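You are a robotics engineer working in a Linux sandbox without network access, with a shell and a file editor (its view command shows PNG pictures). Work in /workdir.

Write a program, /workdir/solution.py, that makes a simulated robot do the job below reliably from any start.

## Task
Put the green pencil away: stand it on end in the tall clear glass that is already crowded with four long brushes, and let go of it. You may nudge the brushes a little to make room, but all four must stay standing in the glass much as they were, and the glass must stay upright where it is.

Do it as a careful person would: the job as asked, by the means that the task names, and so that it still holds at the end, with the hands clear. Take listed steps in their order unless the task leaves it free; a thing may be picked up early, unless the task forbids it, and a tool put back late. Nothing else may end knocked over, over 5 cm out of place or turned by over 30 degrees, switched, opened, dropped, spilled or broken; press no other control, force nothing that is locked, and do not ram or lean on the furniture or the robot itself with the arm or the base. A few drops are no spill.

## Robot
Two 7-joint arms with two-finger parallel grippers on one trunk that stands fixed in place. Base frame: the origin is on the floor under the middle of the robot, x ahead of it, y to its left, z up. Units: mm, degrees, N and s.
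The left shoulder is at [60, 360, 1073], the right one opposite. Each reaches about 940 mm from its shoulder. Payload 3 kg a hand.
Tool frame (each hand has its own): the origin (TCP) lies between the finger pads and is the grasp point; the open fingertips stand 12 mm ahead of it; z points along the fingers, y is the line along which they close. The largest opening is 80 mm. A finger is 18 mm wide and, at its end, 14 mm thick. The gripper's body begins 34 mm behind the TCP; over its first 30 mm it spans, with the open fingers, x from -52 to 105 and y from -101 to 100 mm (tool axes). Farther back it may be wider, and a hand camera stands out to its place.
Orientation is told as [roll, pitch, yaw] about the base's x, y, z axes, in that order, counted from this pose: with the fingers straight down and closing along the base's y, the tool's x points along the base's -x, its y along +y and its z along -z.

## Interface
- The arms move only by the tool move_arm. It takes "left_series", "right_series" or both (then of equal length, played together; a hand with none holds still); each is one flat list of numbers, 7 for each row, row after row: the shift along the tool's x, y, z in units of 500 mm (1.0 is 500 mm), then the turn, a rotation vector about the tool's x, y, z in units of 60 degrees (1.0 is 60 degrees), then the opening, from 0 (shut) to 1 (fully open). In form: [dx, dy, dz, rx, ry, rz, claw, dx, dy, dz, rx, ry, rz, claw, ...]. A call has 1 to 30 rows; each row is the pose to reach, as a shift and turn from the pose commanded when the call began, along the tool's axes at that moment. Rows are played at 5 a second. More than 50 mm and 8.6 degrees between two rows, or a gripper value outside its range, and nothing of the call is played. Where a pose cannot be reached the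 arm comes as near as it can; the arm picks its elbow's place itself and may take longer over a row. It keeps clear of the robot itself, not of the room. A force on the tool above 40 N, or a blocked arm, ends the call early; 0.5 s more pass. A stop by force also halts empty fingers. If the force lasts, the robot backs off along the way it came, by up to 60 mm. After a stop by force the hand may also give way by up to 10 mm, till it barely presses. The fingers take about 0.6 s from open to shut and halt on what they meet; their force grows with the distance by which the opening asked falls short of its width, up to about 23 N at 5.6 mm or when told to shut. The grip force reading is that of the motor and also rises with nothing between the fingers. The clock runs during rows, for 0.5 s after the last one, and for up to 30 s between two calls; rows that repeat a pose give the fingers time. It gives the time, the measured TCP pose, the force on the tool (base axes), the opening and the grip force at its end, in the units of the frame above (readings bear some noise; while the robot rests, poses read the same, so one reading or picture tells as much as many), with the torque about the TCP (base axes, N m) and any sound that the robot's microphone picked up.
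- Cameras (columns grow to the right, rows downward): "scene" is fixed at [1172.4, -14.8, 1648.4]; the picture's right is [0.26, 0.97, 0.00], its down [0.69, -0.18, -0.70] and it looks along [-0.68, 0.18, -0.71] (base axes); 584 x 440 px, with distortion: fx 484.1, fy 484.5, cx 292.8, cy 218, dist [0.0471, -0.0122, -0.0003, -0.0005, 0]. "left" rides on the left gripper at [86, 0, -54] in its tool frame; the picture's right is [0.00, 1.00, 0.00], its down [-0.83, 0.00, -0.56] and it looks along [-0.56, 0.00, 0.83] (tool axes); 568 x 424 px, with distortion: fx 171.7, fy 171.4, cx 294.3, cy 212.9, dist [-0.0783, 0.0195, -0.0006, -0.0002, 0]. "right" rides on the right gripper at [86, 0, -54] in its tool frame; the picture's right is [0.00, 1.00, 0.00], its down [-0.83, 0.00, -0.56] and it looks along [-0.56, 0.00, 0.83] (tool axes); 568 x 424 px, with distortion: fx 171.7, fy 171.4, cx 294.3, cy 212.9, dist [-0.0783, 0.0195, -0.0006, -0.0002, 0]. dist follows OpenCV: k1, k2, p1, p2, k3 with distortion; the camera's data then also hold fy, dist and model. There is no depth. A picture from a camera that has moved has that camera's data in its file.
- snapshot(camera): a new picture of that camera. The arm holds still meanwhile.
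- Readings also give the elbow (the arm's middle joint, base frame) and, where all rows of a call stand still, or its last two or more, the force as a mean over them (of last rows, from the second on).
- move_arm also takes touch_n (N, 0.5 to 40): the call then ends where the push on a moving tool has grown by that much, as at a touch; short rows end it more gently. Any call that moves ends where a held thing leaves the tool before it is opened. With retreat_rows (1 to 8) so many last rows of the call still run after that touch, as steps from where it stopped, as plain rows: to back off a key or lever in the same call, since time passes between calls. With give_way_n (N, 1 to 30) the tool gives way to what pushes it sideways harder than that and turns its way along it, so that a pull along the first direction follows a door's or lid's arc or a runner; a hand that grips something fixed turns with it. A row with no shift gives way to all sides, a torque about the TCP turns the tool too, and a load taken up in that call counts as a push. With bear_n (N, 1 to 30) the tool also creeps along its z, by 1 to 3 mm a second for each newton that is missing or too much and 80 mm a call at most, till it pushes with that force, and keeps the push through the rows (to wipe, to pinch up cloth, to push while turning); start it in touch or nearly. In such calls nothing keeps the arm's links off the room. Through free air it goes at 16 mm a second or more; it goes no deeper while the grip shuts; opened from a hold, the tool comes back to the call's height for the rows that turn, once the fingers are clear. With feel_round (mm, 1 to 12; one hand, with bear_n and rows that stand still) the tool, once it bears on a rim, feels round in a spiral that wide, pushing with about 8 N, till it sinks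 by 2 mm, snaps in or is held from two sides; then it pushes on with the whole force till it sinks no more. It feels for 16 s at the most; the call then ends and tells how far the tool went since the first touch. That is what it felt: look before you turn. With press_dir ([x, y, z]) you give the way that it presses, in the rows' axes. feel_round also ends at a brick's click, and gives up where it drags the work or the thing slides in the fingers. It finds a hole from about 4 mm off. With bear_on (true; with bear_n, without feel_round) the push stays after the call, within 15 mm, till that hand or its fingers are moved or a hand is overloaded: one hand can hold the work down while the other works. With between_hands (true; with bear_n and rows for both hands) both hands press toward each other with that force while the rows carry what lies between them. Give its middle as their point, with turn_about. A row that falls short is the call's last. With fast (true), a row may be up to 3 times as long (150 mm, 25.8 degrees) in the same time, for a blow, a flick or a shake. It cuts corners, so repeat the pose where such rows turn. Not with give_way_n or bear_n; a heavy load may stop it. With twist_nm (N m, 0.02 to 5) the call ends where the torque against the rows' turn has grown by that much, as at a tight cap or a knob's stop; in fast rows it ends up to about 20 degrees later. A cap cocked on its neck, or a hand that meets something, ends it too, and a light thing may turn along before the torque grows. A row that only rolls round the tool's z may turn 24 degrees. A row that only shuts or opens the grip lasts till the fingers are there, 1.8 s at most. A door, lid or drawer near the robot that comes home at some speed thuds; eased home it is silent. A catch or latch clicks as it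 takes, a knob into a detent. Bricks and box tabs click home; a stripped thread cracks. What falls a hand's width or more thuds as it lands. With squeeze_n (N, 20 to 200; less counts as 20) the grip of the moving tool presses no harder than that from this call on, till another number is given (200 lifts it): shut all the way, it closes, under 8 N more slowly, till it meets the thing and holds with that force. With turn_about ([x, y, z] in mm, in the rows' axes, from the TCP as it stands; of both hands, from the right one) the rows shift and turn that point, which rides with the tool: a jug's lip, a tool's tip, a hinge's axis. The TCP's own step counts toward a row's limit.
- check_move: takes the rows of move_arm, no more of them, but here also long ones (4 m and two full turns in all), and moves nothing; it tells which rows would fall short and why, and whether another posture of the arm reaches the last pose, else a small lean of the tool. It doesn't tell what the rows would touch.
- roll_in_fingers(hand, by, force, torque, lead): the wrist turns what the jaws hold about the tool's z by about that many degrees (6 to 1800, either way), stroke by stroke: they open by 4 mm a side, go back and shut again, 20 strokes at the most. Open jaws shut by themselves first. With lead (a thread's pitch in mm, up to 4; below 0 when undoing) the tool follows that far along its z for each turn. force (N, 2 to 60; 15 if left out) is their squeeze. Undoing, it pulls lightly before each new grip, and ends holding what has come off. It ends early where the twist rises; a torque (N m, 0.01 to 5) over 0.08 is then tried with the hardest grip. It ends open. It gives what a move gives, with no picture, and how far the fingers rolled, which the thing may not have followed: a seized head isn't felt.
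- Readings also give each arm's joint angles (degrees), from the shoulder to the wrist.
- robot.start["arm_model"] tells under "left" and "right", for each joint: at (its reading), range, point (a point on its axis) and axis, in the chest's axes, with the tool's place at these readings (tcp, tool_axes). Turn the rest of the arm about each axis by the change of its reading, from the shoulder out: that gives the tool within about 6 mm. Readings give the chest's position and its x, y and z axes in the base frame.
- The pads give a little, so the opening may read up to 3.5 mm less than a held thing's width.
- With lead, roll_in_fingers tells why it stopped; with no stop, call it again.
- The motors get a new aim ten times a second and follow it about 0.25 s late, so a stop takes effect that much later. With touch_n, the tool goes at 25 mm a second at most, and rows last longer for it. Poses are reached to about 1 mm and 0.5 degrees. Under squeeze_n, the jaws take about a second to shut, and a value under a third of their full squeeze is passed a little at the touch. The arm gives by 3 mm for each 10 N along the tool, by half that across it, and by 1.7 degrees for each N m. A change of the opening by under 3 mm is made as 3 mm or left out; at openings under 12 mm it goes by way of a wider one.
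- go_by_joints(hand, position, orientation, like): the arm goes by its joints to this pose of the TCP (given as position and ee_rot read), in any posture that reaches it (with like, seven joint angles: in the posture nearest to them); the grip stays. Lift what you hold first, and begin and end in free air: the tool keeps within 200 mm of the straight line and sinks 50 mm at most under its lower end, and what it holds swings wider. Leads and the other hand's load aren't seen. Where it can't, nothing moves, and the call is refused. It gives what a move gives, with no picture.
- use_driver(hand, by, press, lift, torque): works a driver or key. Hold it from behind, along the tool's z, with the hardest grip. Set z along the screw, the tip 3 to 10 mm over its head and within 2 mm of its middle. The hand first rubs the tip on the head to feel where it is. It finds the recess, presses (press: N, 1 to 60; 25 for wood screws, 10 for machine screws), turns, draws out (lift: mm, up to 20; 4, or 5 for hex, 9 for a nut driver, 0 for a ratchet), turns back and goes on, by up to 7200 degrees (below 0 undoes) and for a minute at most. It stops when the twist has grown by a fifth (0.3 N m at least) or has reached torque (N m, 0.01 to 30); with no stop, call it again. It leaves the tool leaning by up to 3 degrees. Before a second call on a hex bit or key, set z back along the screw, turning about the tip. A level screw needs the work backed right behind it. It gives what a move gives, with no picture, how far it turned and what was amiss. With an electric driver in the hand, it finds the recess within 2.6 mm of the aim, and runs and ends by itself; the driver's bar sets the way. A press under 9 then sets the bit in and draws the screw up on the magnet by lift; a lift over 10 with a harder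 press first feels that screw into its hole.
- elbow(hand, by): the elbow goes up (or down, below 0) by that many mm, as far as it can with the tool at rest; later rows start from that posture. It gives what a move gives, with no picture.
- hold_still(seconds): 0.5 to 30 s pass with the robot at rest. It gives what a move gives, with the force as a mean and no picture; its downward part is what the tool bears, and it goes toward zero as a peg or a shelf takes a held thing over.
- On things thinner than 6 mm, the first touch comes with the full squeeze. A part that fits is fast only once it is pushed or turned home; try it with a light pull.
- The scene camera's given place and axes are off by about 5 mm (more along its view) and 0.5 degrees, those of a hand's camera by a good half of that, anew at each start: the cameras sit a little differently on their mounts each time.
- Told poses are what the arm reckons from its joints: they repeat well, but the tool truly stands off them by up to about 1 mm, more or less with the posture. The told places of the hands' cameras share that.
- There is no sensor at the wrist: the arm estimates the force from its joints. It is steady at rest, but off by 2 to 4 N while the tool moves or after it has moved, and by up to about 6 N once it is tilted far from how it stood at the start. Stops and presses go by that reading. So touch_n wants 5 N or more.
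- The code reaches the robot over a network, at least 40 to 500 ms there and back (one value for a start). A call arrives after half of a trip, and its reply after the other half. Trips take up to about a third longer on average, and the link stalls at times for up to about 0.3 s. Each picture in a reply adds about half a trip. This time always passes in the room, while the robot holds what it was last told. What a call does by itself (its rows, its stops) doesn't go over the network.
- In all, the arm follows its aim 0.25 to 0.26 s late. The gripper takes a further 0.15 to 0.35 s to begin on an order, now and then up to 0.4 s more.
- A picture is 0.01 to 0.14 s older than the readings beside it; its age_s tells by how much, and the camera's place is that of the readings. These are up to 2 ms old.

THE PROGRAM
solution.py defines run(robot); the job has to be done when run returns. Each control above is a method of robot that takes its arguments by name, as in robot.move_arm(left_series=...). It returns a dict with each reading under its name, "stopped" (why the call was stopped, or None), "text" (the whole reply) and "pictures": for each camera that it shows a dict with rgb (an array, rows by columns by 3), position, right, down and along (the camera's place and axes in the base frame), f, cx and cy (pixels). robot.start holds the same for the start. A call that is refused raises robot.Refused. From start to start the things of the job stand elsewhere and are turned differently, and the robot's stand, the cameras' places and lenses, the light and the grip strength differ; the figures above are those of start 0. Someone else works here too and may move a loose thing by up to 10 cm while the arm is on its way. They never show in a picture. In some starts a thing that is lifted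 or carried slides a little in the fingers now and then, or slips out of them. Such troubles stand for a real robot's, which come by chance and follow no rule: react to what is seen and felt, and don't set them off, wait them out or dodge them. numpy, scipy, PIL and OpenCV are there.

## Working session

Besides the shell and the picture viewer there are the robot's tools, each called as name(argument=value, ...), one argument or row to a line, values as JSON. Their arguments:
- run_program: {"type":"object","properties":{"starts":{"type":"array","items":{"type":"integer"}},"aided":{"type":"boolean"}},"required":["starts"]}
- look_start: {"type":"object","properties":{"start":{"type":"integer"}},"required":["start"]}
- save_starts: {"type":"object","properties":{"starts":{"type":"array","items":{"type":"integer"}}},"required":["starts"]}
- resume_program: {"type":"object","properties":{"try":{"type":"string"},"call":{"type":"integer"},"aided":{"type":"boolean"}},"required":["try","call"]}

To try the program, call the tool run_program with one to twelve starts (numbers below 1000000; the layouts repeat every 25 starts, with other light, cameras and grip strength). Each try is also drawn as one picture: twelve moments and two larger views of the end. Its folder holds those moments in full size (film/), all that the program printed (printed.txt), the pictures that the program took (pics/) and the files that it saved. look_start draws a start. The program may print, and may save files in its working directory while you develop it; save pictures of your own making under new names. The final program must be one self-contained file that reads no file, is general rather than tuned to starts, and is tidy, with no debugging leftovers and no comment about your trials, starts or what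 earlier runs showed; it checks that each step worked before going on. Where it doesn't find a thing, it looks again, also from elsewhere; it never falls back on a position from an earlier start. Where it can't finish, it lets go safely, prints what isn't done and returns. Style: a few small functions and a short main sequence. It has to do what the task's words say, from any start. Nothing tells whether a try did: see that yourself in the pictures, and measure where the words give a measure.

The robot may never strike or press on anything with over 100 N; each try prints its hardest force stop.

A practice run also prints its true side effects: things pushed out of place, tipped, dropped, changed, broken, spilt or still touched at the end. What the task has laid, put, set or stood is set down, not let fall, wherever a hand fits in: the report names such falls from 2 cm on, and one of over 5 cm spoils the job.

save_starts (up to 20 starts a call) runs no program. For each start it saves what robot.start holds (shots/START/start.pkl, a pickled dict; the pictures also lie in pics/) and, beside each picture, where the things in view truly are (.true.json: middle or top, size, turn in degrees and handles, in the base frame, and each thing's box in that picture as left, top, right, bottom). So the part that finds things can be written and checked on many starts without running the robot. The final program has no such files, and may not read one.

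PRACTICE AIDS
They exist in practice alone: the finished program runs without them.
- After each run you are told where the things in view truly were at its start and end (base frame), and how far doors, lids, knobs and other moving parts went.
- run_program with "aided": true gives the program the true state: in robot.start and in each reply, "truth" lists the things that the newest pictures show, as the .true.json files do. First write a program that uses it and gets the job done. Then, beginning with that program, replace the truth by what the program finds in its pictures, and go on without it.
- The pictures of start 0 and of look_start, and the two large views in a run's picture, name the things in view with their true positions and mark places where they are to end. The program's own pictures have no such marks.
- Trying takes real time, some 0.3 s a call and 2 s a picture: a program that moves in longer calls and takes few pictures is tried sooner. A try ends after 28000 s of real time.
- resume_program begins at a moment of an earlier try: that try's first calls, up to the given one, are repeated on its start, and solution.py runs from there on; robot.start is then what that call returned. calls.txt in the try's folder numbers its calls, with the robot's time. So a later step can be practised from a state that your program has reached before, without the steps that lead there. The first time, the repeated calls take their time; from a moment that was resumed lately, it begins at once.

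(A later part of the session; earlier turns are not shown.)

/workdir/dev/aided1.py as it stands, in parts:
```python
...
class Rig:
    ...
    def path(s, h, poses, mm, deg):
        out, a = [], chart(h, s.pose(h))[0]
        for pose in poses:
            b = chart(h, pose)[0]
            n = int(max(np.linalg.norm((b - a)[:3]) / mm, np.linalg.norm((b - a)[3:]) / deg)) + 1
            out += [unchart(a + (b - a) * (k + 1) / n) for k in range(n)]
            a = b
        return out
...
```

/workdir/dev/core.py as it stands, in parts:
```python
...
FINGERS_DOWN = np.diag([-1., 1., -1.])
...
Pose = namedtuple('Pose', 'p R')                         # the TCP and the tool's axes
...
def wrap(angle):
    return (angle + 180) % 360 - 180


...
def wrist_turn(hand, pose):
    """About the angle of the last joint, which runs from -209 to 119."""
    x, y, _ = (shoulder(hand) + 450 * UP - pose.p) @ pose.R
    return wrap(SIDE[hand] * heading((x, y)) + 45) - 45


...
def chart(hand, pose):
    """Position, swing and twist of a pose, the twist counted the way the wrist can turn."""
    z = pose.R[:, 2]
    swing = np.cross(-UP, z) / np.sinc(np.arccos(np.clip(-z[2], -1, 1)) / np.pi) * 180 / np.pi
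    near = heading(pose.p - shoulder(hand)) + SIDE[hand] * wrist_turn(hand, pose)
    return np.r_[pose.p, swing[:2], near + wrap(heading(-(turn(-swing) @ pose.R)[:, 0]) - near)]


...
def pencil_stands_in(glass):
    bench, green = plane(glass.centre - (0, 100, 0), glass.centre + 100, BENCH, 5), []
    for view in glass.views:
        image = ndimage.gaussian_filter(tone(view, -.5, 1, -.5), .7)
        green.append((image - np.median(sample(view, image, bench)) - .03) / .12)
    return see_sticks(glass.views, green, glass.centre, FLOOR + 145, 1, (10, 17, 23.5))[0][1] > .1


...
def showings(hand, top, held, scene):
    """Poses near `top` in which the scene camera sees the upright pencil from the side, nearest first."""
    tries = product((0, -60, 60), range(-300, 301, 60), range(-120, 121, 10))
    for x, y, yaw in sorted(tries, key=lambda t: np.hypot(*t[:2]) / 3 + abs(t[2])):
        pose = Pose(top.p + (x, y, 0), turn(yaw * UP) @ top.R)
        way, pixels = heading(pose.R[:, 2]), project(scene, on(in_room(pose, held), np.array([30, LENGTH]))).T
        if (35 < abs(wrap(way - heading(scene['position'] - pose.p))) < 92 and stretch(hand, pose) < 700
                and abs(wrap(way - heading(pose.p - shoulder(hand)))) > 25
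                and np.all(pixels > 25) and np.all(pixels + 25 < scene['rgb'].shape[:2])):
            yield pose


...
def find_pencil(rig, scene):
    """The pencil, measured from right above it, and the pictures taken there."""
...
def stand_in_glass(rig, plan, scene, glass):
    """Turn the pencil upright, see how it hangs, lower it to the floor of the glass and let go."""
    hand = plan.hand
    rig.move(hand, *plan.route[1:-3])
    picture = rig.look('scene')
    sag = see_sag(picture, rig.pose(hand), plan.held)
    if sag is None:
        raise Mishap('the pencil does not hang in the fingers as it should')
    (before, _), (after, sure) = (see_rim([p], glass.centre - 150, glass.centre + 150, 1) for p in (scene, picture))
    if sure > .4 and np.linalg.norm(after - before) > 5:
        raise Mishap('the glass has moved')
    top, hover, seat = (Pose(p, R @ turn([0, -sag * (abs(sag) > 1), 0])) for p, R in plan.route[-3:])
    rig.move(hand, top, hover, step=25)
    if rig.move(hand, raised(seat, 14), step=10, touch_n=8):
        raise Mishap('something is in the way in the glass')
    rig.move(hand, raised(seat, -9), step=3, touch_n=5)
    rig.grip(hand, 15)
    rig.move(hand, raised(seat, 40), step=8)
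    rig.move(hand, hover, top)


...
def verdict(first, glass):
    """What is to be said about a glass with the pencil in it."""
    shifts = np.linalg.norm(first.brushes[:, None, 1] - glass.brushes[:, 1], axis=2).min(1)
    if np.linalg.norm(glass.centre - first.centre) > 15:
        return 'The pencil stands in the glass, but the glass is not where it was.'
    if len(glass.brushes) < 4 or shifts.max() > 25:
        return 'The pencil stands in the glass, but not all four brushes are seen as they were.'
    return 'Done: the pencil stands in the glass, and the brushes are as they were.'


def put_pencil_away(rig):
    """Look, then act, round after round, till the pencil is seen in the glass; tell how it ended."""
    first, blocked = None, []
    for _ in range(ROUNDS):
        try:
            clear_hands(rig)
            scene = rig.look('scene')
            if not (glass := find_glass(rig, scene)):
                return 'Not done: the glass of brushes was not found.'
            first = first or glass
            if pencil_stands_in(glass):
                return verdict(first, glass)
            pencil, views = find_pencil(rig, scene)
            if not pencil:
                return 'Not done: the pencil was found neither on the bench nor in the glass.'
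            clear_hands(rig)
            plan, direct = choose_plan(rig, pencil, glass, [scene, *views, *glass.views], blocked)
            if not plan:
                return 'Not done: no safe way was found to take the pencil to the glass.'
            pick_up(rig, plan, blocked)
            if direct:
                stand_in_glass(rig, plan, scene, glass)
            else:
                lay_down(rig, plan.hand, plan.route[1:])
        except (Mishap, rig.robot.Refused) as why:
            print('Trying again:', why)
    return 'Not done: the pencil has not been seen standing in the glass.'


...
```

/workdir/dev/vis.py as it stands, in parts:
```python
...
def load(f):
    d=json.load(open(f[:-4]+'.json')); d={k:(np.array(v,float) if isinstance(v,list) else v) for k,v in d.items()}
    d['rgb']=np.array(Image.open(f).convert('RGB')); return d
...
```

```bash
cd /workdir && python - <<'EOF'
s=open('dev/core.py').read()
def rep(a,b):
    global s
    assert s.count(a)==1,(s.count(a),a)
    s=s.replace(a,b)
rep("(10, 17, 23.5))[0][1] > .1","(10, 17, 23.5))[0][1] > .08")
rep("product((0, -60, 60), range","product((0, 60, -60), range")
rep("if (35 < abs(wrap(way","if (45 < abs(wrap(way")
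rep("abs(sag) > 1)","abs(sag) > 1.5)")
rep('''    """What is to be said about a glass with the pencil in it."""
''','''    """How the job stands, now that the pencil does not lie on the bench."""
    if not pencil_stands_in(glass):
        return 'Not done: the pencil was found neither on the bench nor in the glass.'
''')
rep("first, blocked = None, []","first, blocked, brought = None, [], False")
rep("""            if pencil_stands_in(glass):
                return verdict(first, glass)
            pencil, views = find_pencil(rig, scene)
            if not pencil:
                return 'Not done: the pencil was found neither on the bench nor in the glass.'
""","""            pencil, views = (None, []) if brought and pencil_stands_in(glass) else find_pencil(rig, scene)
            if not pencil:
                return verdict(first, glass)
""")
rep("""            if direct:
                stand_in_glass""","""            if direct:
                brought = True
                stand_in_glass""")
open('dev/core.py','w').write(s)
EOF
cat dev/core.py dev/harness.py > solution.py && python -c "import solution" && echo ok
```

```text
ok
```

run_program(
  starts=[1,3,5,6,9,10,12,13,14],
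  aided=true,
)

```text
start 1: the program ran to its end; ended at 222 s after 82 calls; force stops 0; side effects: none; picture: runs/007_start1/film.png
truly, at the start (base frame, mm): pencil middle [801.0, -37.0, 804.0], turned 116.0 degrees; tall glass middle [737.0, 202.0, 875.0], turned -31.0 degrees; art brush middle [757.0, 197.0, 926.0], turned -13.0 degrees; art brush middle [757.0, 209.0, 926.0], turned 18.0 degrees; art brush middle [746.0, 222.0, 926.0], turned 66.0 degrees; art brush middle [733.0, 222.0, 924.0], turned 63.0 degrees
truly, at the end (base frame, mm): pencil middle [730.0, 184.0, 900.0], turned 68.0 degrees; tall glass middle [737.0, 202.0, 875.0], turned -31.0 degrees; art brush middle [757.0, 197.0, 926.0], turned -13.0 degrees; art brush middle [757.0, 209.0, 926.0], turned 18.0 degrees; art brush middle [746.0, 222.0, 926.0], turned 66.0 degrees; art brush middle [733.0, 222.0, 924.0], turned 63.0 degrees
truly, parts that move: engraver hood turns from 0 (shut) to 135 (open) degrees: -0 at the start, -0 to -0 on the way, -0 at the end; engraver emergency stop slides from 0 (shut) to 6 (open) mm: 0 at the start, 0 to 0 on the way, 0 at the end; engraver park button slides from 0 (shut) to 3 (open) mm: -0 at the start, -0 to -0 on the way, -0 at the end
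find_glass [737.8 202.2] n4 err [0.8 0.2] [0.3s]
find_pencil [802.6 -37.6] 115 err -1.3 -1.2 -0.6 [2.4s]
choose_plan RELAY left slant 22 n7 to [750. 470.] way 90 checks 2 [1.3s]
find_glass [738. 202.] n4 err [1. 0.] [0.3s]
find_pencil [750.9 499. ] -89 err 0.0 0.9 -0.5 [4.3s]
choose_plan DIRECT left slant 0 n7 to [728. 180.] way 42 checks 1 [0.6s]
see_sag -0.7312176197111578 inhand [ 0.1 -0.4 -0.2] sag -0.1 [0.1s]
find_glass [737.7 201.8] n4 err [ 0.7 -0.2] [0.3s]
Done: the pencil stands in the glass, and the brushes are as they were.

start 3: the program ran to its end; ended at 171 s after 73 calls; force stops 0; side effects: none; picture: runs/007_start3/film.png
truly, at the start (base frame, mm): pencil middle [758.0, -169.0, 804.0], turned -56.0 degrees; tall glass middle [758.0, 225.0, 875.0], turned -80.0 degrees; art brush middle [768.0, 206.0, 926.0], turned -62.0 degrees; art brush middle [777.0, 214.0, 926.0], turned -30.0 degrees; art brush middle [779.0, 232.0, 926.0], turned 18.0 degrees; art brush middle [770.0, 241.0, 924.0], turned 14.0 degrees
truly, at the end (base frame, mm): pencil middle [743.0, 214.0, 900.0], turned 31.0 degrees; tall glass middle [758.0, 225.0, 875.0], turned -80.0 degrees; art brush middle [768.0, 206.0, 926.0], turned -62.0 degrees; art brush middle [777.0, 214.0, 926.0], turned -30.0 degrees; art brush middle [779.0, 232.0, 926.0], turned 17.0 degrees; art brush middle [770.0, 241.0, 924.0], turned 14.0 degrees
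truly, parts that move: engraver emergency stop slides from 0 (shut) to 6 (open) mm: 0 at the start, 0 to 0 on the way, 0 at the end
find_glass [759.  225.5] n4 err [1.  0.5] [0.3s]
find_pencil [ 758.3 -168.3] -56 err -0.4 0.7 0.3 [2.3s]
choose_plan DIRECT left slant 20 n7 to [740. 226.] way -65 checks 1 [0.7s]
Trying again: the fingers did not shut on the pencil
find_glass [759.  225.3] n4 err [1.  0.3] [0.3s]
find_pencil [ 788.6 -218.7] -56 err 0.1 0.6 0.2 [2.3s]
choose_plan DIRECT right slant 10 n7 to [738. 212.] way 6 checks 1 [0.5s]
see_sag -0.7999581264726304 inhand [-1.2 -0.4  0.7] sag 0.2 [0.1s]
find_glass [759.2 225.3] n4 err [1.2 0.3] [0.3s]
Done: the pencil stands in the glass, and the brushes are as they were.

start 5: the program ran to its end; ended at 191 s after 76 calls; force stops 0; side effects: none; picture: runs/007_start5/film.png
truly, at the start (base frame, mm): pencil middle [698.0, 35.0, 804.0], turned 155.0 degrees; tall glass middle [762.0, -93.0, 875.0], turned 46.0 degrees; art brush middle [771.0, -74.0, 926.0], turned 64.0 degrees; art brush middle [760.0, -72.0, 926.0], turned 96.0 degrees; art brush middle [744.0, -80.0, 926.0], turned 144.0 degrees; art brush middle [742.0, -93.0, 924.0], turned 140.0 degrees
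truly, at the end (base frame, mm): pencil middle [766.0, -112.0, 900.0], turned 95.0 degrees; tall glass middle [762.0, -93.0, 875.0], turned 46.0 degrees; art brush middle [771.0, -74.0, 926.0], turned 64.0 degrees; art brush middle [760.0, -71.0, 926.0], turned 96.0 degrees; art brush middle [744.0, -80.0, 926.0], turned 144.0 degrees; art brush middle [742.0, -93.0, 924.0], turned 140.0 degrees
find_glass [761. -94.] n4 err [-1. -1.] [0.3s]
find_pencil [698.7  30.5] 155 err -2.5 3.8 0.1 [2.4s]
choose_plan RELAY right slant 12 n7 to [ 725. -400.] way 105 checks 2 [1.4s]
find_glass [760.8 -94. ] n4 err [-1.2 -1. ] [0.3s]
find_pencil [ 725.5 -403.1] -75 err 1.0 -0.7 0.1 [2.3s]
choose_plan DIRECT right slant 10 n7 to [ 767. -118.] way 78 checks 1 [0.8s]
see_sag 0.10565148175526252 inhand [ 1.2 -0.8  1. ] sag 1.0 [0.1s]
find_glass [761. -94.] n4 err [-1. -1.] [0.3s]
Done: the pencil stands in the glass, and the brushes are as they were.

start 6: the program ran to its end; ended at 333 s after 129 calls; force stops 0; side effects: none; picture: runs/007_start6/film.png
truly, at the start (base frame, mm): pencil middle [780.0, -80.0, 804.0], turned -141.0 degrees; tall glass middle [784.0, 171.0, 875.0], turned -89.0 degrees; art brush middle [791.0, 151.0, 926.0], turned -71.0 degrees; art brush middle [801.0, 157.0, 926.0], turned -40.0 degrees; art brush middle [806.0, 174.0, 926.0], turned 8.0 degrees; art brush middle [798.0, 185.0, 924.0], turned 5.0 degrees
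truly, at the end (base frame, mm): pencil middle [767.0, 162.0, 900.0], turned 26.0 degrees; tall glass middle [784.0, 171.0, 875.0], turned -89.0 degrees; art brush middle [791.0, 151.0, 926.0], turned -71.0 degrees; art brush middle [801.0, 157.0, 926.0], turned -40.0 degrees; art brush middle [806.0, 174.0, 926.0], turned 8.0 degrees; art brush middle [798.0, 185.0, 924.0], turned 5.0 degrees
find_glass [782.8 171.5] n4 err [-1.2  0.5] [0.3s]
find_pencil [779.8 -80.1] -141 err 0.2 -0.1 0.1 [2.4s]
choose_plan RELAY right slant 0 n3 to [725. -50.] way 0 checks 2 [1.2s]
Trying again: the fingers did not shut on the pencil
find_glass [782.7 171. ] n4 err [-1.3  0. ] [0.3s]
find_pencil [ 817.5 -114.9] -136 err 0.3 -0.4 -0.5 [2.2s]
choose_plan RELAY right slant 12 n3 to [725. -50.] way 90 checks 2 [1.1s]
find_glass [782.7 171.5] n4 err [-1.3  0.5] [0.3s]
find_pencil [722.5 -48.5] -90 err -1.5 -0.5 0.1 [2.2s]
choose_plan DIRECT left slant 10 n7 to [764. 172.] way -65 checks 1 [0.6s]
Trying again: the pencil has slipped out of the fingers
find_glass [782.7 171.5] n4 err [-1.3  0.5] [0.3s]
find_pencil [696.3 -35.3] -89 err -1.8 -0.6 -0.3 [2.5s]
choose_plan DIRECT left slant 10 n7 to [764. 172.] way -65 checks 1 [0.7s]
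see_sag -0.09974614181357859 inhand [-0.4  0.9  1. ] sag 0.6 [0.1s]
find_glass [782.8 171.7] n4 err [-1.2  0.7] [0.3s]
Done: the pencil stands in the glass, and the brushes are as they were.

start 9: the program ran to its end; ended at 220 s after 128 calls; force stops 0; side effects: pencil is still touched; picture: runs/007_start9/film.png
truly, at the start (base frame, mm): pencil middle [791.0, -58.0, 804.0], turned -89.0 degrees; tall glass middle [707.0, -29.0, 875.0], turned 51.0 degrees; art brush middle [715.0, -10.0, 926.0], turned 69.0 degrees; art brush middle [703.0, -8.0, 926.0], turned 100.0 degrees; art brush middle [688.0, -17.0, 926.0], turned 148.0 degrees; art brush middle [687.0, -30.0, 924.0], turned 145.0 degrees
truly, at the end (base frame, mm): pencil middle [741.0, -52.0, 1278.0], turned 35.0 degrees; tall glass middle [707.0, -29.0, 875.0], turned 51.0 degrees; art brush middle [715.0, -10.0, 926.0], turned 69.0 degrees; art brush middle [703.0, -8.0, 926.0], turned 100.0 degrees; art brush middle [688.0, -17.0, 926.0], turned 148.0 degrees; art brush middle [687.0, -30.0, 924.0], turned 145.0 degrees
find_glass [706.2 -28.7] n4 err [-0.8  0.3] [0.3s]
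find_pencil [790.6 -58.2] -89 err 0.2 -0.4 0.1 [2.4s]
choose_plan RELAY right slant 22 n3 to [ 766. -458.] way 105 checks 2 [1.3s]
Trying again: the fingers did not shut on the pencil
find_glass [706.2 -28.8] n4 err [-0.8  0.2] [0.3s]
find_pencil [ 756.2 -121. ] -91 err -0.0 0.2 0.3 [2.3s]
choose_plan RELAY right slant 22 n3 to [ 750. -400.] way 105 checks 2 [1.2s]
find_glass [706.  -28.7] n4 err [-1.   0.3] [0.3s]
find_pencil [ 749.4 -398.8] -75 err -0.3 -0.5 -0.2 [4.5s]
choose_plan DIRECT right slant 0 n7 to [723. -37.] way 90 checks 1 [0.6s]
see_sag 0.32490731498893155 inhand [0.7 0.3 0.8] sag 0.7 [0.1s]
Trying again: row 1 steps farther than a row can; nothing moved
Trying again: row 1 steps farther than a row can; nothing moved
Trying again: row 1 steps farther than a row can; nothing moved
Trying again: row 1 steps farther than a row can; nothing moved
Trying again: row 1 steps farther than a row can; nothing moved
Trying again: row 1 steps farther than a row can; nothing moved
Trying again: row 1 steps farther than a row can; nothing moved
Trying again: row 1 steps farther than a row can; nothing moved
Trying again: row 1 steps farther than a row can; nothing moved
Trying again: row 1 steps farther than a row can; nothing moved
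Trying again: row 1 steps farther than a row can; nothing moved
Trying again: row 1 steps farther than a row can; nothing moved
Trying again: row 1 steps farther than a row can; nothing moved
Trying again: row 1 steps farther than a row can; nothing moved
Trying again: row 1 steps farther than a row can; nothing moved
Trying again: row 1 steps farther than a row can; nothing moved
Trying again: row 1 steps farther than a row can; nothing moved
Trying again: row 1 steps farther than a row can; nothing moved
Not done: the pencil has not been seen standing in the glass.
The hands could not be cleared: row 1 steps farther than a row can; nothing moved

start 10: the program ran to its end; ended at 180 s after 81 calls; force stops 0; side effects: none; picture: runs/007_start10/film.png
truly, at the start (base frame, mm): pencil middle [745.0, -168.0, 804.0], turned 118.0 degrees; tall glass middle [808.0, 255.0, 875.0], turned -105.0 degrees; art brush middle [809.0, 234.0, 926.0], turned -87.0 degrees; art brush middle [820.0, 237.0, 926.0], turned -56.0 degrees; art brush middle [830.0, 252.0, 926.0], turned -8.0 degrees; art brush middle [826.0, 264.0, 924.0], turned -11.0 degrees
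truly, at the end (base frame, mm): pencil middle [794.0, 241.0, 900.0], turned 66.0 degrees; tall glass middle [808.0, 255.0, 875.0], turned -105.0 degrees; art brush middle [809.0, 234.0, 926.0], turned -87.0 degrees; art brush middle [820.0, 237.0, 926.0], turned -56.0 degrees; art brush middle [830.0, 252.0, 926.0], turned -8.0 degrees; art brush middle [826.0, 264.0, 924.0], turned -11.0 degrees
find_glass [806.8 253.3] n4 err [-1.2 -1.7] [0.4s]
find_pencil [ 743.6 -168.9] 118 err -0.1 1.7 0.2 [2.3s]
choose_plan RELAY right slant 0 n3 to [775. -50.] way 0 checks 3 [1.3s]
find_glass [806.8 253.3] n4 err [-1.2 -1.7] [0.3s]
find_pencil [774.3 -51.1] -75 err 0.9 -0.9 -0.1 [2.3s]
choose_plan DIRECT left slant 20 n7 to [788. 254.] way -65 checks 2 [0.5s]
see_sag -0.29339268766271465 inhand [ 4.5  1.7 -2.6] sag -0.1 [0.1s]
find_glass [807. 253.] n4 err [-1. -2.] [0.3s]
Done: the pencil stands in the glass, and the brushes are as they were.

start 12: the program ran to its end; ended at 96 s after 45 calls; force stops 0; side effects: none; picture: runs/007_start12/film.png
truly, at the start (base frame, mm): pencil middle [740.0, -20.0, 804.0], turned -9.0 degrees; tall glass middle [782.0, -84.0, 875.0], turned -2.0 degrees; art brush middle [802.0, -78.0, 926.0], turned 16.0 degrees; art brush middle [796.0, -68.0, 926.0], turned 48.0 degrees; art brush middle [780.0, -62.0, 926.0], turned 96.0 degrees; art brush middle [769.0, -69.0, 924.0], turned 92.0 degrees
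truly, at the end (base frame, mm): pencil middle [790.0, -101.0, 900.0], turned 119.0 degrees; tall glass middle [782.0, -84.0, 875.0], turned -2.0 degrees; art brush middle [802.0, -78.0, 926.0], turned 16.0 degrees; art brush middle [796.0, -68.0, 926.0], turned 48.0 degrees; art brush middle [780.0, -62.0, 926.0], turned 96.0 degrees; art brush middle [769.0, -69.0, 924.0], turned 92.0 degrees
find_glass [780.  -84.2] n4 err [-2.  -0.2] [0.3s]
find_pencil [738.9 -21. ] -9 err -0.9 -1.2 0.2 [2.4s]
choose_plan DIRECT right slant 20 n7 to [ 789. -106.] way 73 checks 1 [0.6s]
see_sag 3.363369424153341 inhand [0.9 0.5 3.8] sag 2.9 [0.1s]
find_glass [780.  -84.3] n4 err [-2.  -0.3] [0.3s]
Done: the pencil stands in the glass, and the brushes are as they were.

start 13: the program ran to its end; ended at 165 s after 75 calls; force stops 0; side effects: none; picture: runs/007_start13/film.png
truly, at the start (base frame, mm): pencil middle [779.0, 81.0, 804.0], turned -48.0 degrees; tall glass middle [741.0, 231.0, 875.0], turned 65.0 degrees; art brush middle [744.0, 252.0, 926.0], turned 84.0 degrees; art brush middle [732.0, 250.0, 926.0], turned 115.0 degrees; art brush middle [720.0, 237.0, 926.0], turned 163.0 degrees; art brush middle [722.0, 225.0, 924.0], turned 160.0 degrees; eraser middle [714.0, -250.0, 806.0], turned -90.0 degrees
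truly, at the end (base frame, mm): pencil middle [751.0, 216.0, 899.0], turned 89.0 degrees; tall glass middle [741.0, 231.0, 875.0], turned 65.0 degrees; art brush middle [744.0, 252.0, 926.0], turned 84.0 degrees; art brush middle [732.0, 250.0, 926.0], turned 115.0 degrees; art brush middle [720.0, 237.0, 926.0], turned 163.0 degrees; art brush middle [722.0, 225.0, 924.0], turned 160.0 degrees
find_glass [742.3 231.7] n4 err [1.3 0.7] [0.3s]
find_pencil [780.8  81.9] -48 err 0.6 2.0 0.1 [2.4s]
choose_plan RELAY left slant 0 n3 to [750.  -0.] way 0 checks 3 [1.2s]
find_glass [742.2 231.7] n4 err [1.2 0.7] [0.3s]
find_pencil [749.   -1.4] -105 err 0.7 -0.8 -0.2 [2.4s]
choose_plan DIRECT left slant 10 n7 to [757. 218.] way 79 checks 1 [0.6s]
see_sag 0.17521316765280776 inhand [ 1.7  1.3 -0.6] sag -0.1 [0.1s]
find_glass [742.5 231.7] n4 err [1.5 0.7] [0.3s]
Done: the pencil stands in the glass, and the brushes are as they were.

start 14: the program ran to its end; ended at 95 s after 44 calls; force stops 0; side effects: none; picture: runs/007_start14/film.png
truly, at the start (base frame, mm): pencil middle [818.0, 177.0, 804.0], turned 71.0 degrees; tall glass middle [684.0, 270.0, 875.0], turned -140.0 degrees; art brush middle [673.0, 252.0, 926.0], turned -121.0 degrees; art brush middle [684.0, 248.0, 926.0], turned -90.0 degrees; art brush middle [700.0, 255.0, 926.0], turned -42.0 degrees; art brush middle [704.0, 268.0, 924.0], turned -45.0 degrees
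truly, at the end (base frame, mm): pencil middle [677.0, 287.0, 899.0], turned -81.0 degrees; tall glass middle [684.0, 270.0, 875.0], turned -140.0 degrees; art brush middle [673.0, 252.0, 926.0], turned -121.0 degrees; art brush middle [684.0, 248.0, 926.0], turned -90.0 degrees; art brush middle [700.0, 255.0, 926.0], turned -42.0 degrees; art brush middle [704.0, 268.0, 924.0], turned -45.0 degrees
truly, parts that move: engraver emergency stop slides from 0 (shut) to 6 (open) mm: 0 at the start, 0 to 0 on the way, 0 at the end
find_glass [684.8 268.5] n4 err [ 0.8 -1.5] [0.3s]
find_pencil [815.5 175. ] 71 err -2.7 1.7 0.0 [2.5s]
choose_plan DIRECT left slant 10 n7 to [678. 292.] way -102 checks 1 [0.2s]
see_sag -0.40831822263470674 inhand [-3.1  0.1  0.8] sag -0.1 [0.2s]
find_glass [685.  268.3] n4 err [ 1.  -1.7] [0.3s]
Done: the pencil stands in the glass, and the brushes are as they were.
```

```bash
cd /workdir && grep -n "" runs/007_start9/trace.txt | cut -c1-260 | sed -n '/choose_plan DIRECT/,+16p'; grep -n "" runs/007_start9/calls.txt | tail -40 | cut -c1-200 | head -24
```

```text
67:choose_plan DIRECT right slant 0 n7 to [723. -37.] way 90 checks 1 [0.6s]
68:pick_up right [ 730.5 -328.1  883.3] err [-0.5  1.1  1.3] [-139  -45  133   96   39   56   55] F [-1.1, -0.4, 1.3] open 27.5 t 176.5  
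69:lower right [ 731.2 -328.4  829.4] err [ 0.2  0.8 -0.6] [-140  -51  136   96   43   52   53] F [0.1, 1.0, 1.3] open 27.5 t 177.7  
70:lower right [ 731.4 -329.6  811.9] err [ 0.4 -0.4  5.9] [-140  -54  135   95   47   52   52] F [0.5, 0.1, 1.0] open 27.5 t 180.0  stopped in row 8 (right hand): the force on the tool changed by as much as was asked; the commanded pose now lies on the row's 
71:grip 0 6.5 F [0.5, 0.3, 0.8] [ 731.4 -329.6  811.9]
72:pick_up right [ 731.2 -328.9  882.2] err [0.2 0.3 0.2] [-137  -47  131   96   42   57   54] F [-1.1, -0.8, 0.7] open 6.5 t 183.6  inhand [ 0.4  0.5 -0. ] sag -0.0 
73:stand_in_glass right [ 723.3  -37.3 1220.2] err [ 0.2 -0.6  0.2] [ -87  -45   94   96 -121    7  -11] F [-1.1, 1.8, -1.2] open 6.5 t 194.4  inhand [0.7 0.3 0.8] sag 0.7 
74:see_sag 0.32490731498893155 inhand [0.7 0.3 0.8] sag 0.7 [0.1s]
75:stand_in_glass right [ 720.8  -37.9 1219. ] err [-2.3 -1.2 82.7] [-154  -26  163   74 -117  -33  103] F [-0.1, 2.0, -0.3] open 6.5 t 199.6  inhand [-0.1 -0.2 -0.1] sag -0.1 
76:lay_down right [ 719.6  -39.8 1219. ] err [-11.4 289.4 337. ] [-153  -26  163   74 -118  -33  104] F [0.6, 2.2, -0.5] open 6.5 t 200.8  inhand [-0.3 -0.   0.2] sag 0.1 
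77:lay_down right [ 718.4  -42.4 1219. ] err [-12.6 286.8 337. ] [-153  -25  162   75 -118  -33  106] F [0.2, 1.9, 0.0] open 6.5 t 201.9  inhand [-0.5 -0.2  0.3] sag 0.2 
78:lay_down right [ 717.9  -43.9 1219.7] err [-13.1 285.3 337.7] [-152  -25  161   74 -119  -34  107] F [0.6, 1.0, -0.8] open 6.5 t 203.1  inhand [-0.  -0.4  1. ] sag 0.8 
79:lay_down right [ 716.5  -46.6 1219.2] err [-14.5 282.6 337.2] [-151  -25  160   75 -119  -33  108] F [0.9, 1.9, -1.3] open 6.5 t 204.2  inhand [-0.1  0.1  0. ] sag -0.0 
80:lay_down right [ 716.3  -49.  1219.3] err [-14.7 280.2 337.3] [-154  -24  164   75 -122  -33  112] F [0.4, 1.5, -0.9] open 6.5 t 205.3  inhand [-0.1 -0.1  0.1] sag 0.1 
81:lay_down right [ 714.7  -51.6 1219.2] err [-16.3 277.6 337.2] [-153  -24  163   75 -122  -33  113] F [0.5, 1.7, -0.8] open 6.5 t 206.4  inhand [-0.5 -0.5  0.5] sag 0.3 
82:lay_down right [ 714.   -53.2 1219. ] err [-17. 276. 337.] [-154  -24  163   76 -122  -33  112] F [0.0, 2.4, 0.5] open 6.5 t 207.6  inhand [-0.4  0.3  0.1] sag 0.0 
83:lay_down right [ 713.   -54.7 1219.8] err [-18.  274.5 337.8] [-153  -24  162   76 -122  -33  114] F [-0.3, 2.0, -1.0] open 6.5 t 208.7  inhand [ 0.5 -0.4 -0.1] sag -0.0 
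70:70 142.3 s move_arm
71:71 142.4 s snapshot
72:72 144.8 s move_arm
73:73 149.6 s move_arm
74:74 154.3 s move_arm
75:75 154.4 s snapshot
76:76 158.7 s move_arm
77:77 158.8 s snapshot
78:78 163.0 s move_arm
79:79 163.1 s snapshot
80:80 166.8 s move_arm
81:81 170.6 s move_arm
82:82 171.3 s check_move
83:83 176.5 s move_arm
84:84 177.7 s move_arm
85:85 180.0 s move_arm
86:86 182.0 s move_arm
87:87 183.6 s move_arm
88:88 189.0 s move_arm
89:89 194.4 s move_arm
90:90 194.5 s snapshot
91:91 199.6 s move_arm
92:92 200.8 s move_arm
93:93 201.9 s move_arm
```

View /workdir/runs/007_start9/film.png

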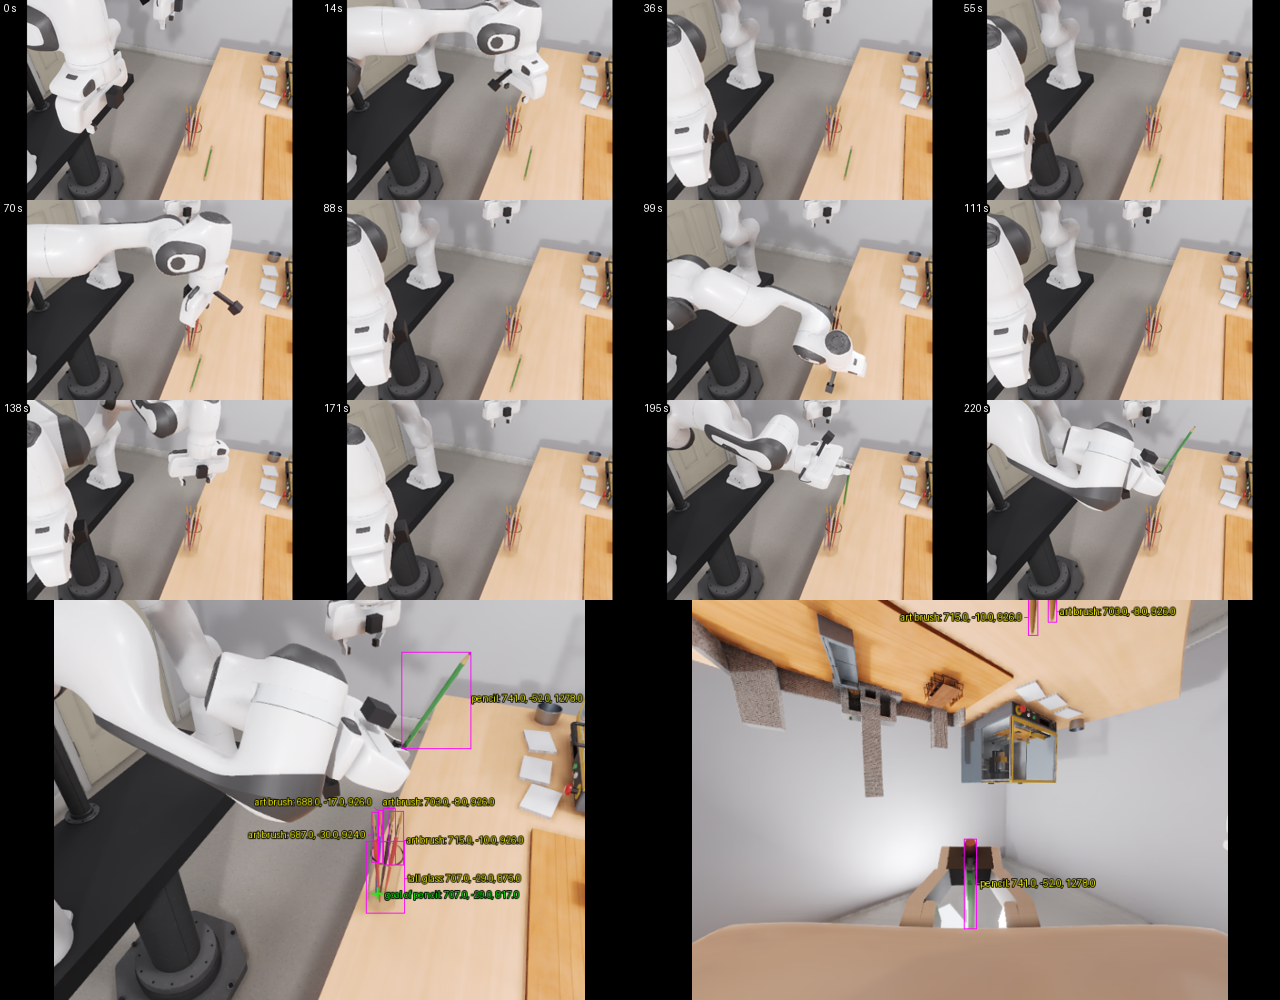

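```bash
cd /workdir && python - <<'EOF'
import sys,pickle; sys.path.insert(0,'dev')
from core import *
np.set_printoptions(suppress=True, precision=3, linewidth=200)
L=pickle.load(open('runs/007_start9/log.pkl','rb'))
e=[e for e in L if 'stand_in_glass' in e['name']][-1]
P=Pose(*e['poses']['right']); print(P.p); print(P.R)
print('euler',Rotation.from_matrix(P.R@FINGERS_DOWN).as_euler('xyz',degrees=True))
print('chart',chart('right',P),'wt',wrist_turn('right',P))
print([t for t in e['truth'] if t['name']=='pencil'], e['held'])
EOF
ls runs/007_start9; sed -n 88,95p runs/007_start9/calls.txt
```

```text
[ 723.3  -37.3 1220.2]
[[ 0.001  0.003  1.   ]
 [-0.051 -0.999  0.004]
 [ 0.999 -0.051 -0.001]]
euler [-89.2  87.1  91. ]
chart [ 723.3    -37.3   1220.2      0.316  -89.959  177.301] wt -43.75972885151606
[{'name': 'pencil', 'centre': [732.0, -33.0, 1149.0], 'size': [172.0, 8.0, 8.0], 'yaw': 88.0, 'tilt': 90, 'foot_top_z': [1063.0, 1235.0]}] ('right', (array([14., -0.,  8.]), array([-1.,  0.,  0.])))
calls.txt
film
film.png
log.pkl
pics
printed.txt
solution.py
trace.txt
88 189.0 s move_arm
89 194.4 s move_arm
90 194.5 s snapshot
91 199.6 s move_arm
92 200.8 s move_arm
93 201.9 s move_arm
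94 203.1 s move_arm
95 204.2 s move_arm
```

```bash
cd /workdir && cut -c1-135 runs/007_start9/trace.txt | grep -vE "^(find_|choose|  check|lower|grip)" | sed -E 's/err \[[^]]*\]//; s/F \[.*//' | head -56; python - <<'EOF'
import pickle
s=pickle.load(open('/workdir/shots/0/start.pkl','rb'))
for h in('left','right'):
    m=s['arm_model'][h]
    print(h,[j['range'] for j in (m['joints'] if 'joints' in m else m)] if not isinstance(m,dict) or 'joints' in m else m)
EOF
```

```text
park left [ 518.2  170.  1266.6]  [ 14 -11   7 102   1  89  21] 
park left [ 499.5  420.  1170.1]  [  8 -22 -14 126  -5  75 -38] 
park right [ 539.1 -323.4 1221.9]  [ -1 -14   4 112   1  82   3] 
park right [ 499.7 -420.4 1170.7]  [  0 -21  -6 126  -2  75 -41] 
views_around right [ 698.   -42.8 1129.6]  [19 32 11 66 -6 83 93] 
views_around right [ 698.4  -43.6 1129.8]  [  9  33  27  66 -14  84 -24] 
views_around right [ 698.3  -42.2 1128.9]  [  -2   38   45   65  -26   86 -138] 
views_around right [ 720.2  -96.4 1131.2]  [  -6   37   44   66  -24   86 -138] 
views_around right [ 721.2  -94.8 1129.7]  [  4  33  27  66 -14  84 -23] 
views_around right [ 721.6  -94.9 1129. ]  [16 31  8 66 -4 83 92] 
park right [ 721.6  -95.2 1130.4]  [16 31  8 66 -4 83 92] 
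park right [ 500.2 -420.5 1171. ]  [ -1 -21  -6 126  -2  75 -41] 
pick_up right [ 793.4 -119.3  885.1]  [  9  51   7  71  19  55 -88] 
park right [ 791.  -120.2 1129. ]  [  8  43   9  50  15  83 -78] 
park right [ 502.2 -421.3 1168.7]  [ -3 -21  -4 126  -1  75 -42] 
views_around right [ 697.4  -43.7 1129.7]  [18 31 13 67 -7 83 93] 
views_around right [ 697.7  -43.  1130. ]  [  8  34  28  66 -15  84 -23] 
views_around right [ 698.3  -42.4 1130.1]  [  -2   39   46   64  -27   87 -138] 
views_around right [ 737.3 -138.2 1130. ]  [ -10   37   44   66  -25   86 -138] 
views_around right [ 737.7 -136.1 1128.9]  [  1  34  27  65 -15  85 -23] 
views_around right [ 737.1 -137.6 1130.2]  [13 31  8 66 -4 83 92] 
park right [ 737.3 -137.9 1130.3]  [13 31  8 66 -4 83 92] 
park right [ 499.5 -419.  1171.2]  [ -6 -21  -2 126   0  75 -42] 
pick_up right [ 757.2 -123.8  883. ]  [  6  44  11  85  18  48 -87] 
pick_up right [ 756.  -120.9  844.8]  [  6  47  12  85  18  44 -88] 
lay_down right [ 749.8 -400.2  844.8]  [ -16   46   11   84   15   60 -121] 
park right [ 750.1 -399.1 1129.8]  [ -18   33   13   63   13   92 -111] 
park right [ 499.5 -421.6 1169.8]  [-18 -21   9 126   3  75 -46] 
views_around right [ 697.2  -41.9 1130. ]  [  9  33  26  66 -14  84  97] 
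views_around right [ 698.3  -42.7 1129. ]  [ -1  38  43  65 -25  86 -19] 
views_around right [ 698.1  -43.1 1130.2]  [  -9   45   61   64  -38   90 -133] 
park right [ 698.1  -43.  1130.3]  [  -9   45   61   64  -38   90 -133] 
park right [ 501.  -420.4 1170.4]  [-67 -34  48 125  25  80 -64] 
views_around left [ 684.    19.3 1130.5]  [25 31  6 66 -3 83 92] 
views_around left [ 685.1   19.  1129.8]  [ 14  32  21  66 -11  83 -25] 
views_around left [ 684.6   18.7 1130.5]  [   4   35   38   66  -21   85 -140] 
park left [ 684.6   18.8 1130.4]  [   4   35   38   66  -21   85 -140] 
park left [ 499.6  419.9 1170.9]  [-30 -23  19 126   7  75 -49] 
views_around right [ 748.6 -400.8 1129.5]  [-138  -50  102   72   48   93   67] 
views_around right [ 748.3 -399.5 1130.1]  [-143  -39  118   73   34   87  -47] 
views_around right [ 747.3 -400.9 1129.9]  [-148  -34  128   74   26   84 -164] 
park right [ 747.4 -400.9 1130. ]  [-148  -34  128   74   26   84 -164] 
park right [ 500.4 -418.9 1168.9]  [-134   31  136  125  -22   79  -24] 
pick_up right [ 730.5 -328.1  883.3]  [-139  -45  133   96   39   56   55] 
pick_up right [ 731.2 -328.9  882.2]  [-137  -47  131   96   42   57   54] 
stand_in_glass right [ 723.3  -37.3 1220.2]  [ -87  -45   94   96 -121    7  -11] 
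see_sag 0.32490731498893155 inhand [0.7 0.3 0.8] sag 0.7 [0.1s]
stand_in_glass right [ 720.8  -37.9 1219. ]  [-154  -26  163   74 -117  -33  103] 
lay_down right [ 719.6  -39.8 1219. ]  [-153  -26  163   74 -118  -33  104] 
lay_down right [ 718.4  -42.4 1219. ]  [-153  -25  162   75 -118  -33  106] 
lay_down right [ 717.9  -43.9 1219.7]  [-152  -25  161   74 -119  -34  107] 
lay_down right [ 716.5  -46.6 1219.2]  [-151  -25  160   75 -119  -33  108] 
lay_down right [ 716.3  -49.  1219.3]  [-154  -24  164   75 -122  -33  112] 
lay_down right [ 714.7  -51.6 1219.2]  [-153  -24  163   75 -122  -33  113] 
lay_down right [ 714.   -53.2 1219. ]  [-154  -24  163   76 -122  -33  112] 
lay_down right [ 713.   -54.7 1219.8]  [-153  -24  162   76 -122  -33  114] 
left {'at': [1.24, -29.35, 4.12, 127.35, 2.04, 81.96, 4.54], 'range': [[-164.0, 164.0], [-99.0, 99.0], [-164.0, 164.0], [6.0, 174.0], [-164.0, 164.0], [-33.0, 179.0], [-209.0, 119.0]], 'point': [[60.0, 360.0, 0.0], [60.0, 360.0, 0.0], [-94.8, 363.3, 275.4], [-23.3, 355.9, 315.8], [367.0, 321.9, 343.5], [367.0, 321.9, 343.5], [454.7, 314.9, 236.5]], 'axis': [[0.0, 0.0, -1.0], [0.0216, 0.9998, 0.0], [0.49, -0.0106, -0.8717], [0.0842, 0.9958, 0.0352], [-0.987, 0.0785, 0.1403], [0.0793, 0.9969, 0.0], [0.0004, 0.0, 1.0]], 'slides': [False, False, False, False, False, False, False], 'tcp': [454.7, 314.9, 136.5], 'tool_axes': [[-1.0, 0.0001, 0.0004], [0.0001, 1.0, 0.0], [-0.0004, 0.0, -1.0]]}
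right {'at': [29.95, 0.19, 5.26, 94.39, 0.07, 85.55, 35.36], 'range': [[-164.0, 164.0], [-99.0, 99.0], [-164.0, 164.0], [6.0, 174.0], [-164.0, 164.0], [-33.0, 179.0], [-209.0, 119.0]], 'point': [[60.0, -360.0, 0.0], [60.0, -360.0, 0.0], [60.9, -359.5, 316.0], [128.3, -311.9, 315.7], [446.4, -87.4, 367.3], [446.4, -87.4, 367.3], [518.1, -36.7, 260.2]], 'axis': [[0.0, 0.0, 1.0], [-0.4993, 0.8664, 0.0], [0.0029, 0.0016, 1.0], [-0.5766, 0.8171, 0.0003], [0.8144, 0.5747, -0.0797], [-0.5765, 0.8171, 0.0014], [-0.0026, -0.0001, -1.0]], 'slides': [False, False, False, False, False, False, False], 'tcp': [517.8, -36.7, 160.2], 'tool_axes': [[-1.0, 0.0028, 0.0026], [0.0028, 1.0, -0.0001], [-0.0026, -0.0001, -1.0]]}
```

```bash
cd /workdir && for h in left right; do echo $h; grep -h "^park $h \[ *\(499\|500\|501\)" runs/00[67]_start*/trace.txt | sed -E 's/.*err \[[^]]*\] (\[[^]]*\]).*/\1/' | tr -d '[]' | awk '{printf "%d,%d,%d,%d,%d,%d,%d  ", $1,$2,$3,$4,$5,$6,$7; if (NR%6==0) print ""}' | head -14; echo; done
```

```text
left
3,-21,-10,126,-3,75,-40  -17,-21,8,126,3,75,-45  -25,-22,15,126,6,75,-48  -51,-27,36,126,16,77,-56  3,-21,-10,126,-4,75,-40  -28,-22,17,126,7,75,-49  
-25,-22,14,126,6,75,-48  -26,-22,16,126,6,75,-48  -53,-27,37,126,17,77,-57  -136,31,137,126,-20,78,-25  2,-22,-8,126,-3,75,-41  -31,-23,20,126,8,75,-50  
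-130,33,134,125,-23,80,-22  -132,32,134,125,-23,79,-23  -59,-30,42,125,20,78,-60  -131,33,134,126,-23,79,-23  0,-22,-7,126,-2,75,-41  -37,-23,24,126,10,76,-51  
-123,38,129,125,-29,82,-18  -97,-64,57,121,50,101,-86  -109,-79,54,119,60,114,-94  0,-21,-6,126,-2,75,-41  6,-22,-11,126,-4,75,-39  1,-21,-8,126,-3,75,-40  
8,-21,-14,126,-5,75,-39  3,-21,-9,126,-3,75,-40  8,-22,-14,126,-5,75,-38  4,-21,-10,126,-4,75,-40  9,-22,-14,126,-5,75,-38  4,-21,-10,126,-4,75,-39  
-3,-21,-4,126,-1,75,-42  -35,-23,24,126,10,76,-51  3,-21,-9,126,-3,75,-39  -29,-22,18,126,7,75,-49  4,-22,-11,126,-4,75,-40  9,-22,-15,126,-6,75,-38  
28,-25,-30,126,-12,76,-32  -4,-21,-3,126,-1,75,-42  4,-21,-10,126,-4,75,-40  -30,-22,19,126,7,75,-49  -31,-23,20,126,8,75,-50  -6,-21,-2,126,-1,75,-42  
-42,-24,29,126,12,76,-53  4,-21,-10,126,-4,75,-40  -29,-22,18,126,7,76,-49  -71,-37,50,125,28,82,-67  -68,-34,48,124,25,81,-64  -130,33,133,125,-24,80,-22  
7,-22,-13,126,-4,75,-39  3,-21,-9,126,-3,75,-40  8,-22,-13,126,-4,75,-39  -39,-24,27,126,11,76,-52  -22,-22,12,126,5,75,-47  -65,-33,46,125,24,80,-63  
-1,-21,-6,126,-2,75,-41  9,-22,-14,126,-5,75,-38  -16,-21,7,126,3,75,-45  -52,-27,37,125,16,78,-57  1,-21,-8,126,-3,75,-40  -32,-23,21,126,8,75,-50  
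-32,-23,20,126,8,75,-50  -129,34,133,125,-25,80,-21  -133,32,135,125,-22,79,-23  0,-21,-6,126,-2,75,-40  -39,-24,27,126,11,76,-52  3,-21,-10,126,-3,75,-40  
-31,-22,20,126,8,75,-50  -128,34,133,125,-25,81,-21  -130,33,134,125,-24,80,-22  -124,36,130,124,-27,82,-19  -130,33,134,125,-24,80,-22  -68,-35,48,125,26,81,-65  
8,-22,-14,126,-5,75,-38  -30,-23,19,126,7,75,-49  
right
18,-23,-22,126,-8,76,-35  -11,-21,3,126,1,75,-43  8,-22,-14,126,-5,75,-39  -28,-22,17,126,7,75,-49  -28,-22,17,126,6,76,-49  4,-21,-10,126,-3,75,-40  
-30,-22,20,126,7,75,-49  -126,36,131,125,-27,81,-19  -75,-40,52,124,30,83,-69  3,-22,-10,126,-4,75,-40  -33,-23,22,126,9,75,-50  -48,-26,34,126,14,77,-55  
-115,44,126,124,-35,87,-12  10,-22,-15,126,-6,75,-38  12,-22,-17,126,-6,75,-37  -19,-21,10,126,3,75,-46  15,-22,-20,126,-8,75,-37  -18,-21,9,126,4,75,-46  
3,-21,-9,126,-3,75,-40  -31,-23,20,126,8,75,-49  13,-22,-18,126,-7,75,-37  -22,-22,12,126,4,75,-46  2,-21,-9,126,-3,75,-40  5,-21,-11,126,-4,75,-40  
-16,-21,7,126,3,75,-45  -64,-32,46,125,23,80,-63  8,-22,-14,126,-5,75,-38  -29,-22,18,127,7,75,-48  9,-22,-14,126,-5,75,-39  11,-22,-16,126,-6,75,-38  
-22,-21,12,126,4,76,-47  -62,-32,44,125,22,79,-62  -51,-27,36,126,16,77,-57  1,-21,-8,126,-3,75,-41  -36,-23,24,126,10,76,-51  -129,34,133,125,-25,80,-22  
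-74,-39,52,124,30,83,-69  -88,-52,57,123,41,92,-78  -100,-67,57,121,52,103,-88  3,-21,-9,126,-3,75,-40  -33,-23,22,126,8,76,-50  -34,-23,22,126,9,75,-51  
-125,36,130,125,-27,82,-19  -125,36,130,125,-27,81,-20  -132,32,135,125,-23,80,-23  -131,32,134,125,-23,80,-22  0,-21,-6,126,-2,75,-41  -1,-21,-6,126,-2,75,-41  
-6,-21,-2,126,0,75,-42  -18,-21,9,126,3,75,-46  -67,-34,48,125,25,80,-64  -134,31,136,125,-22,79,-24  
```

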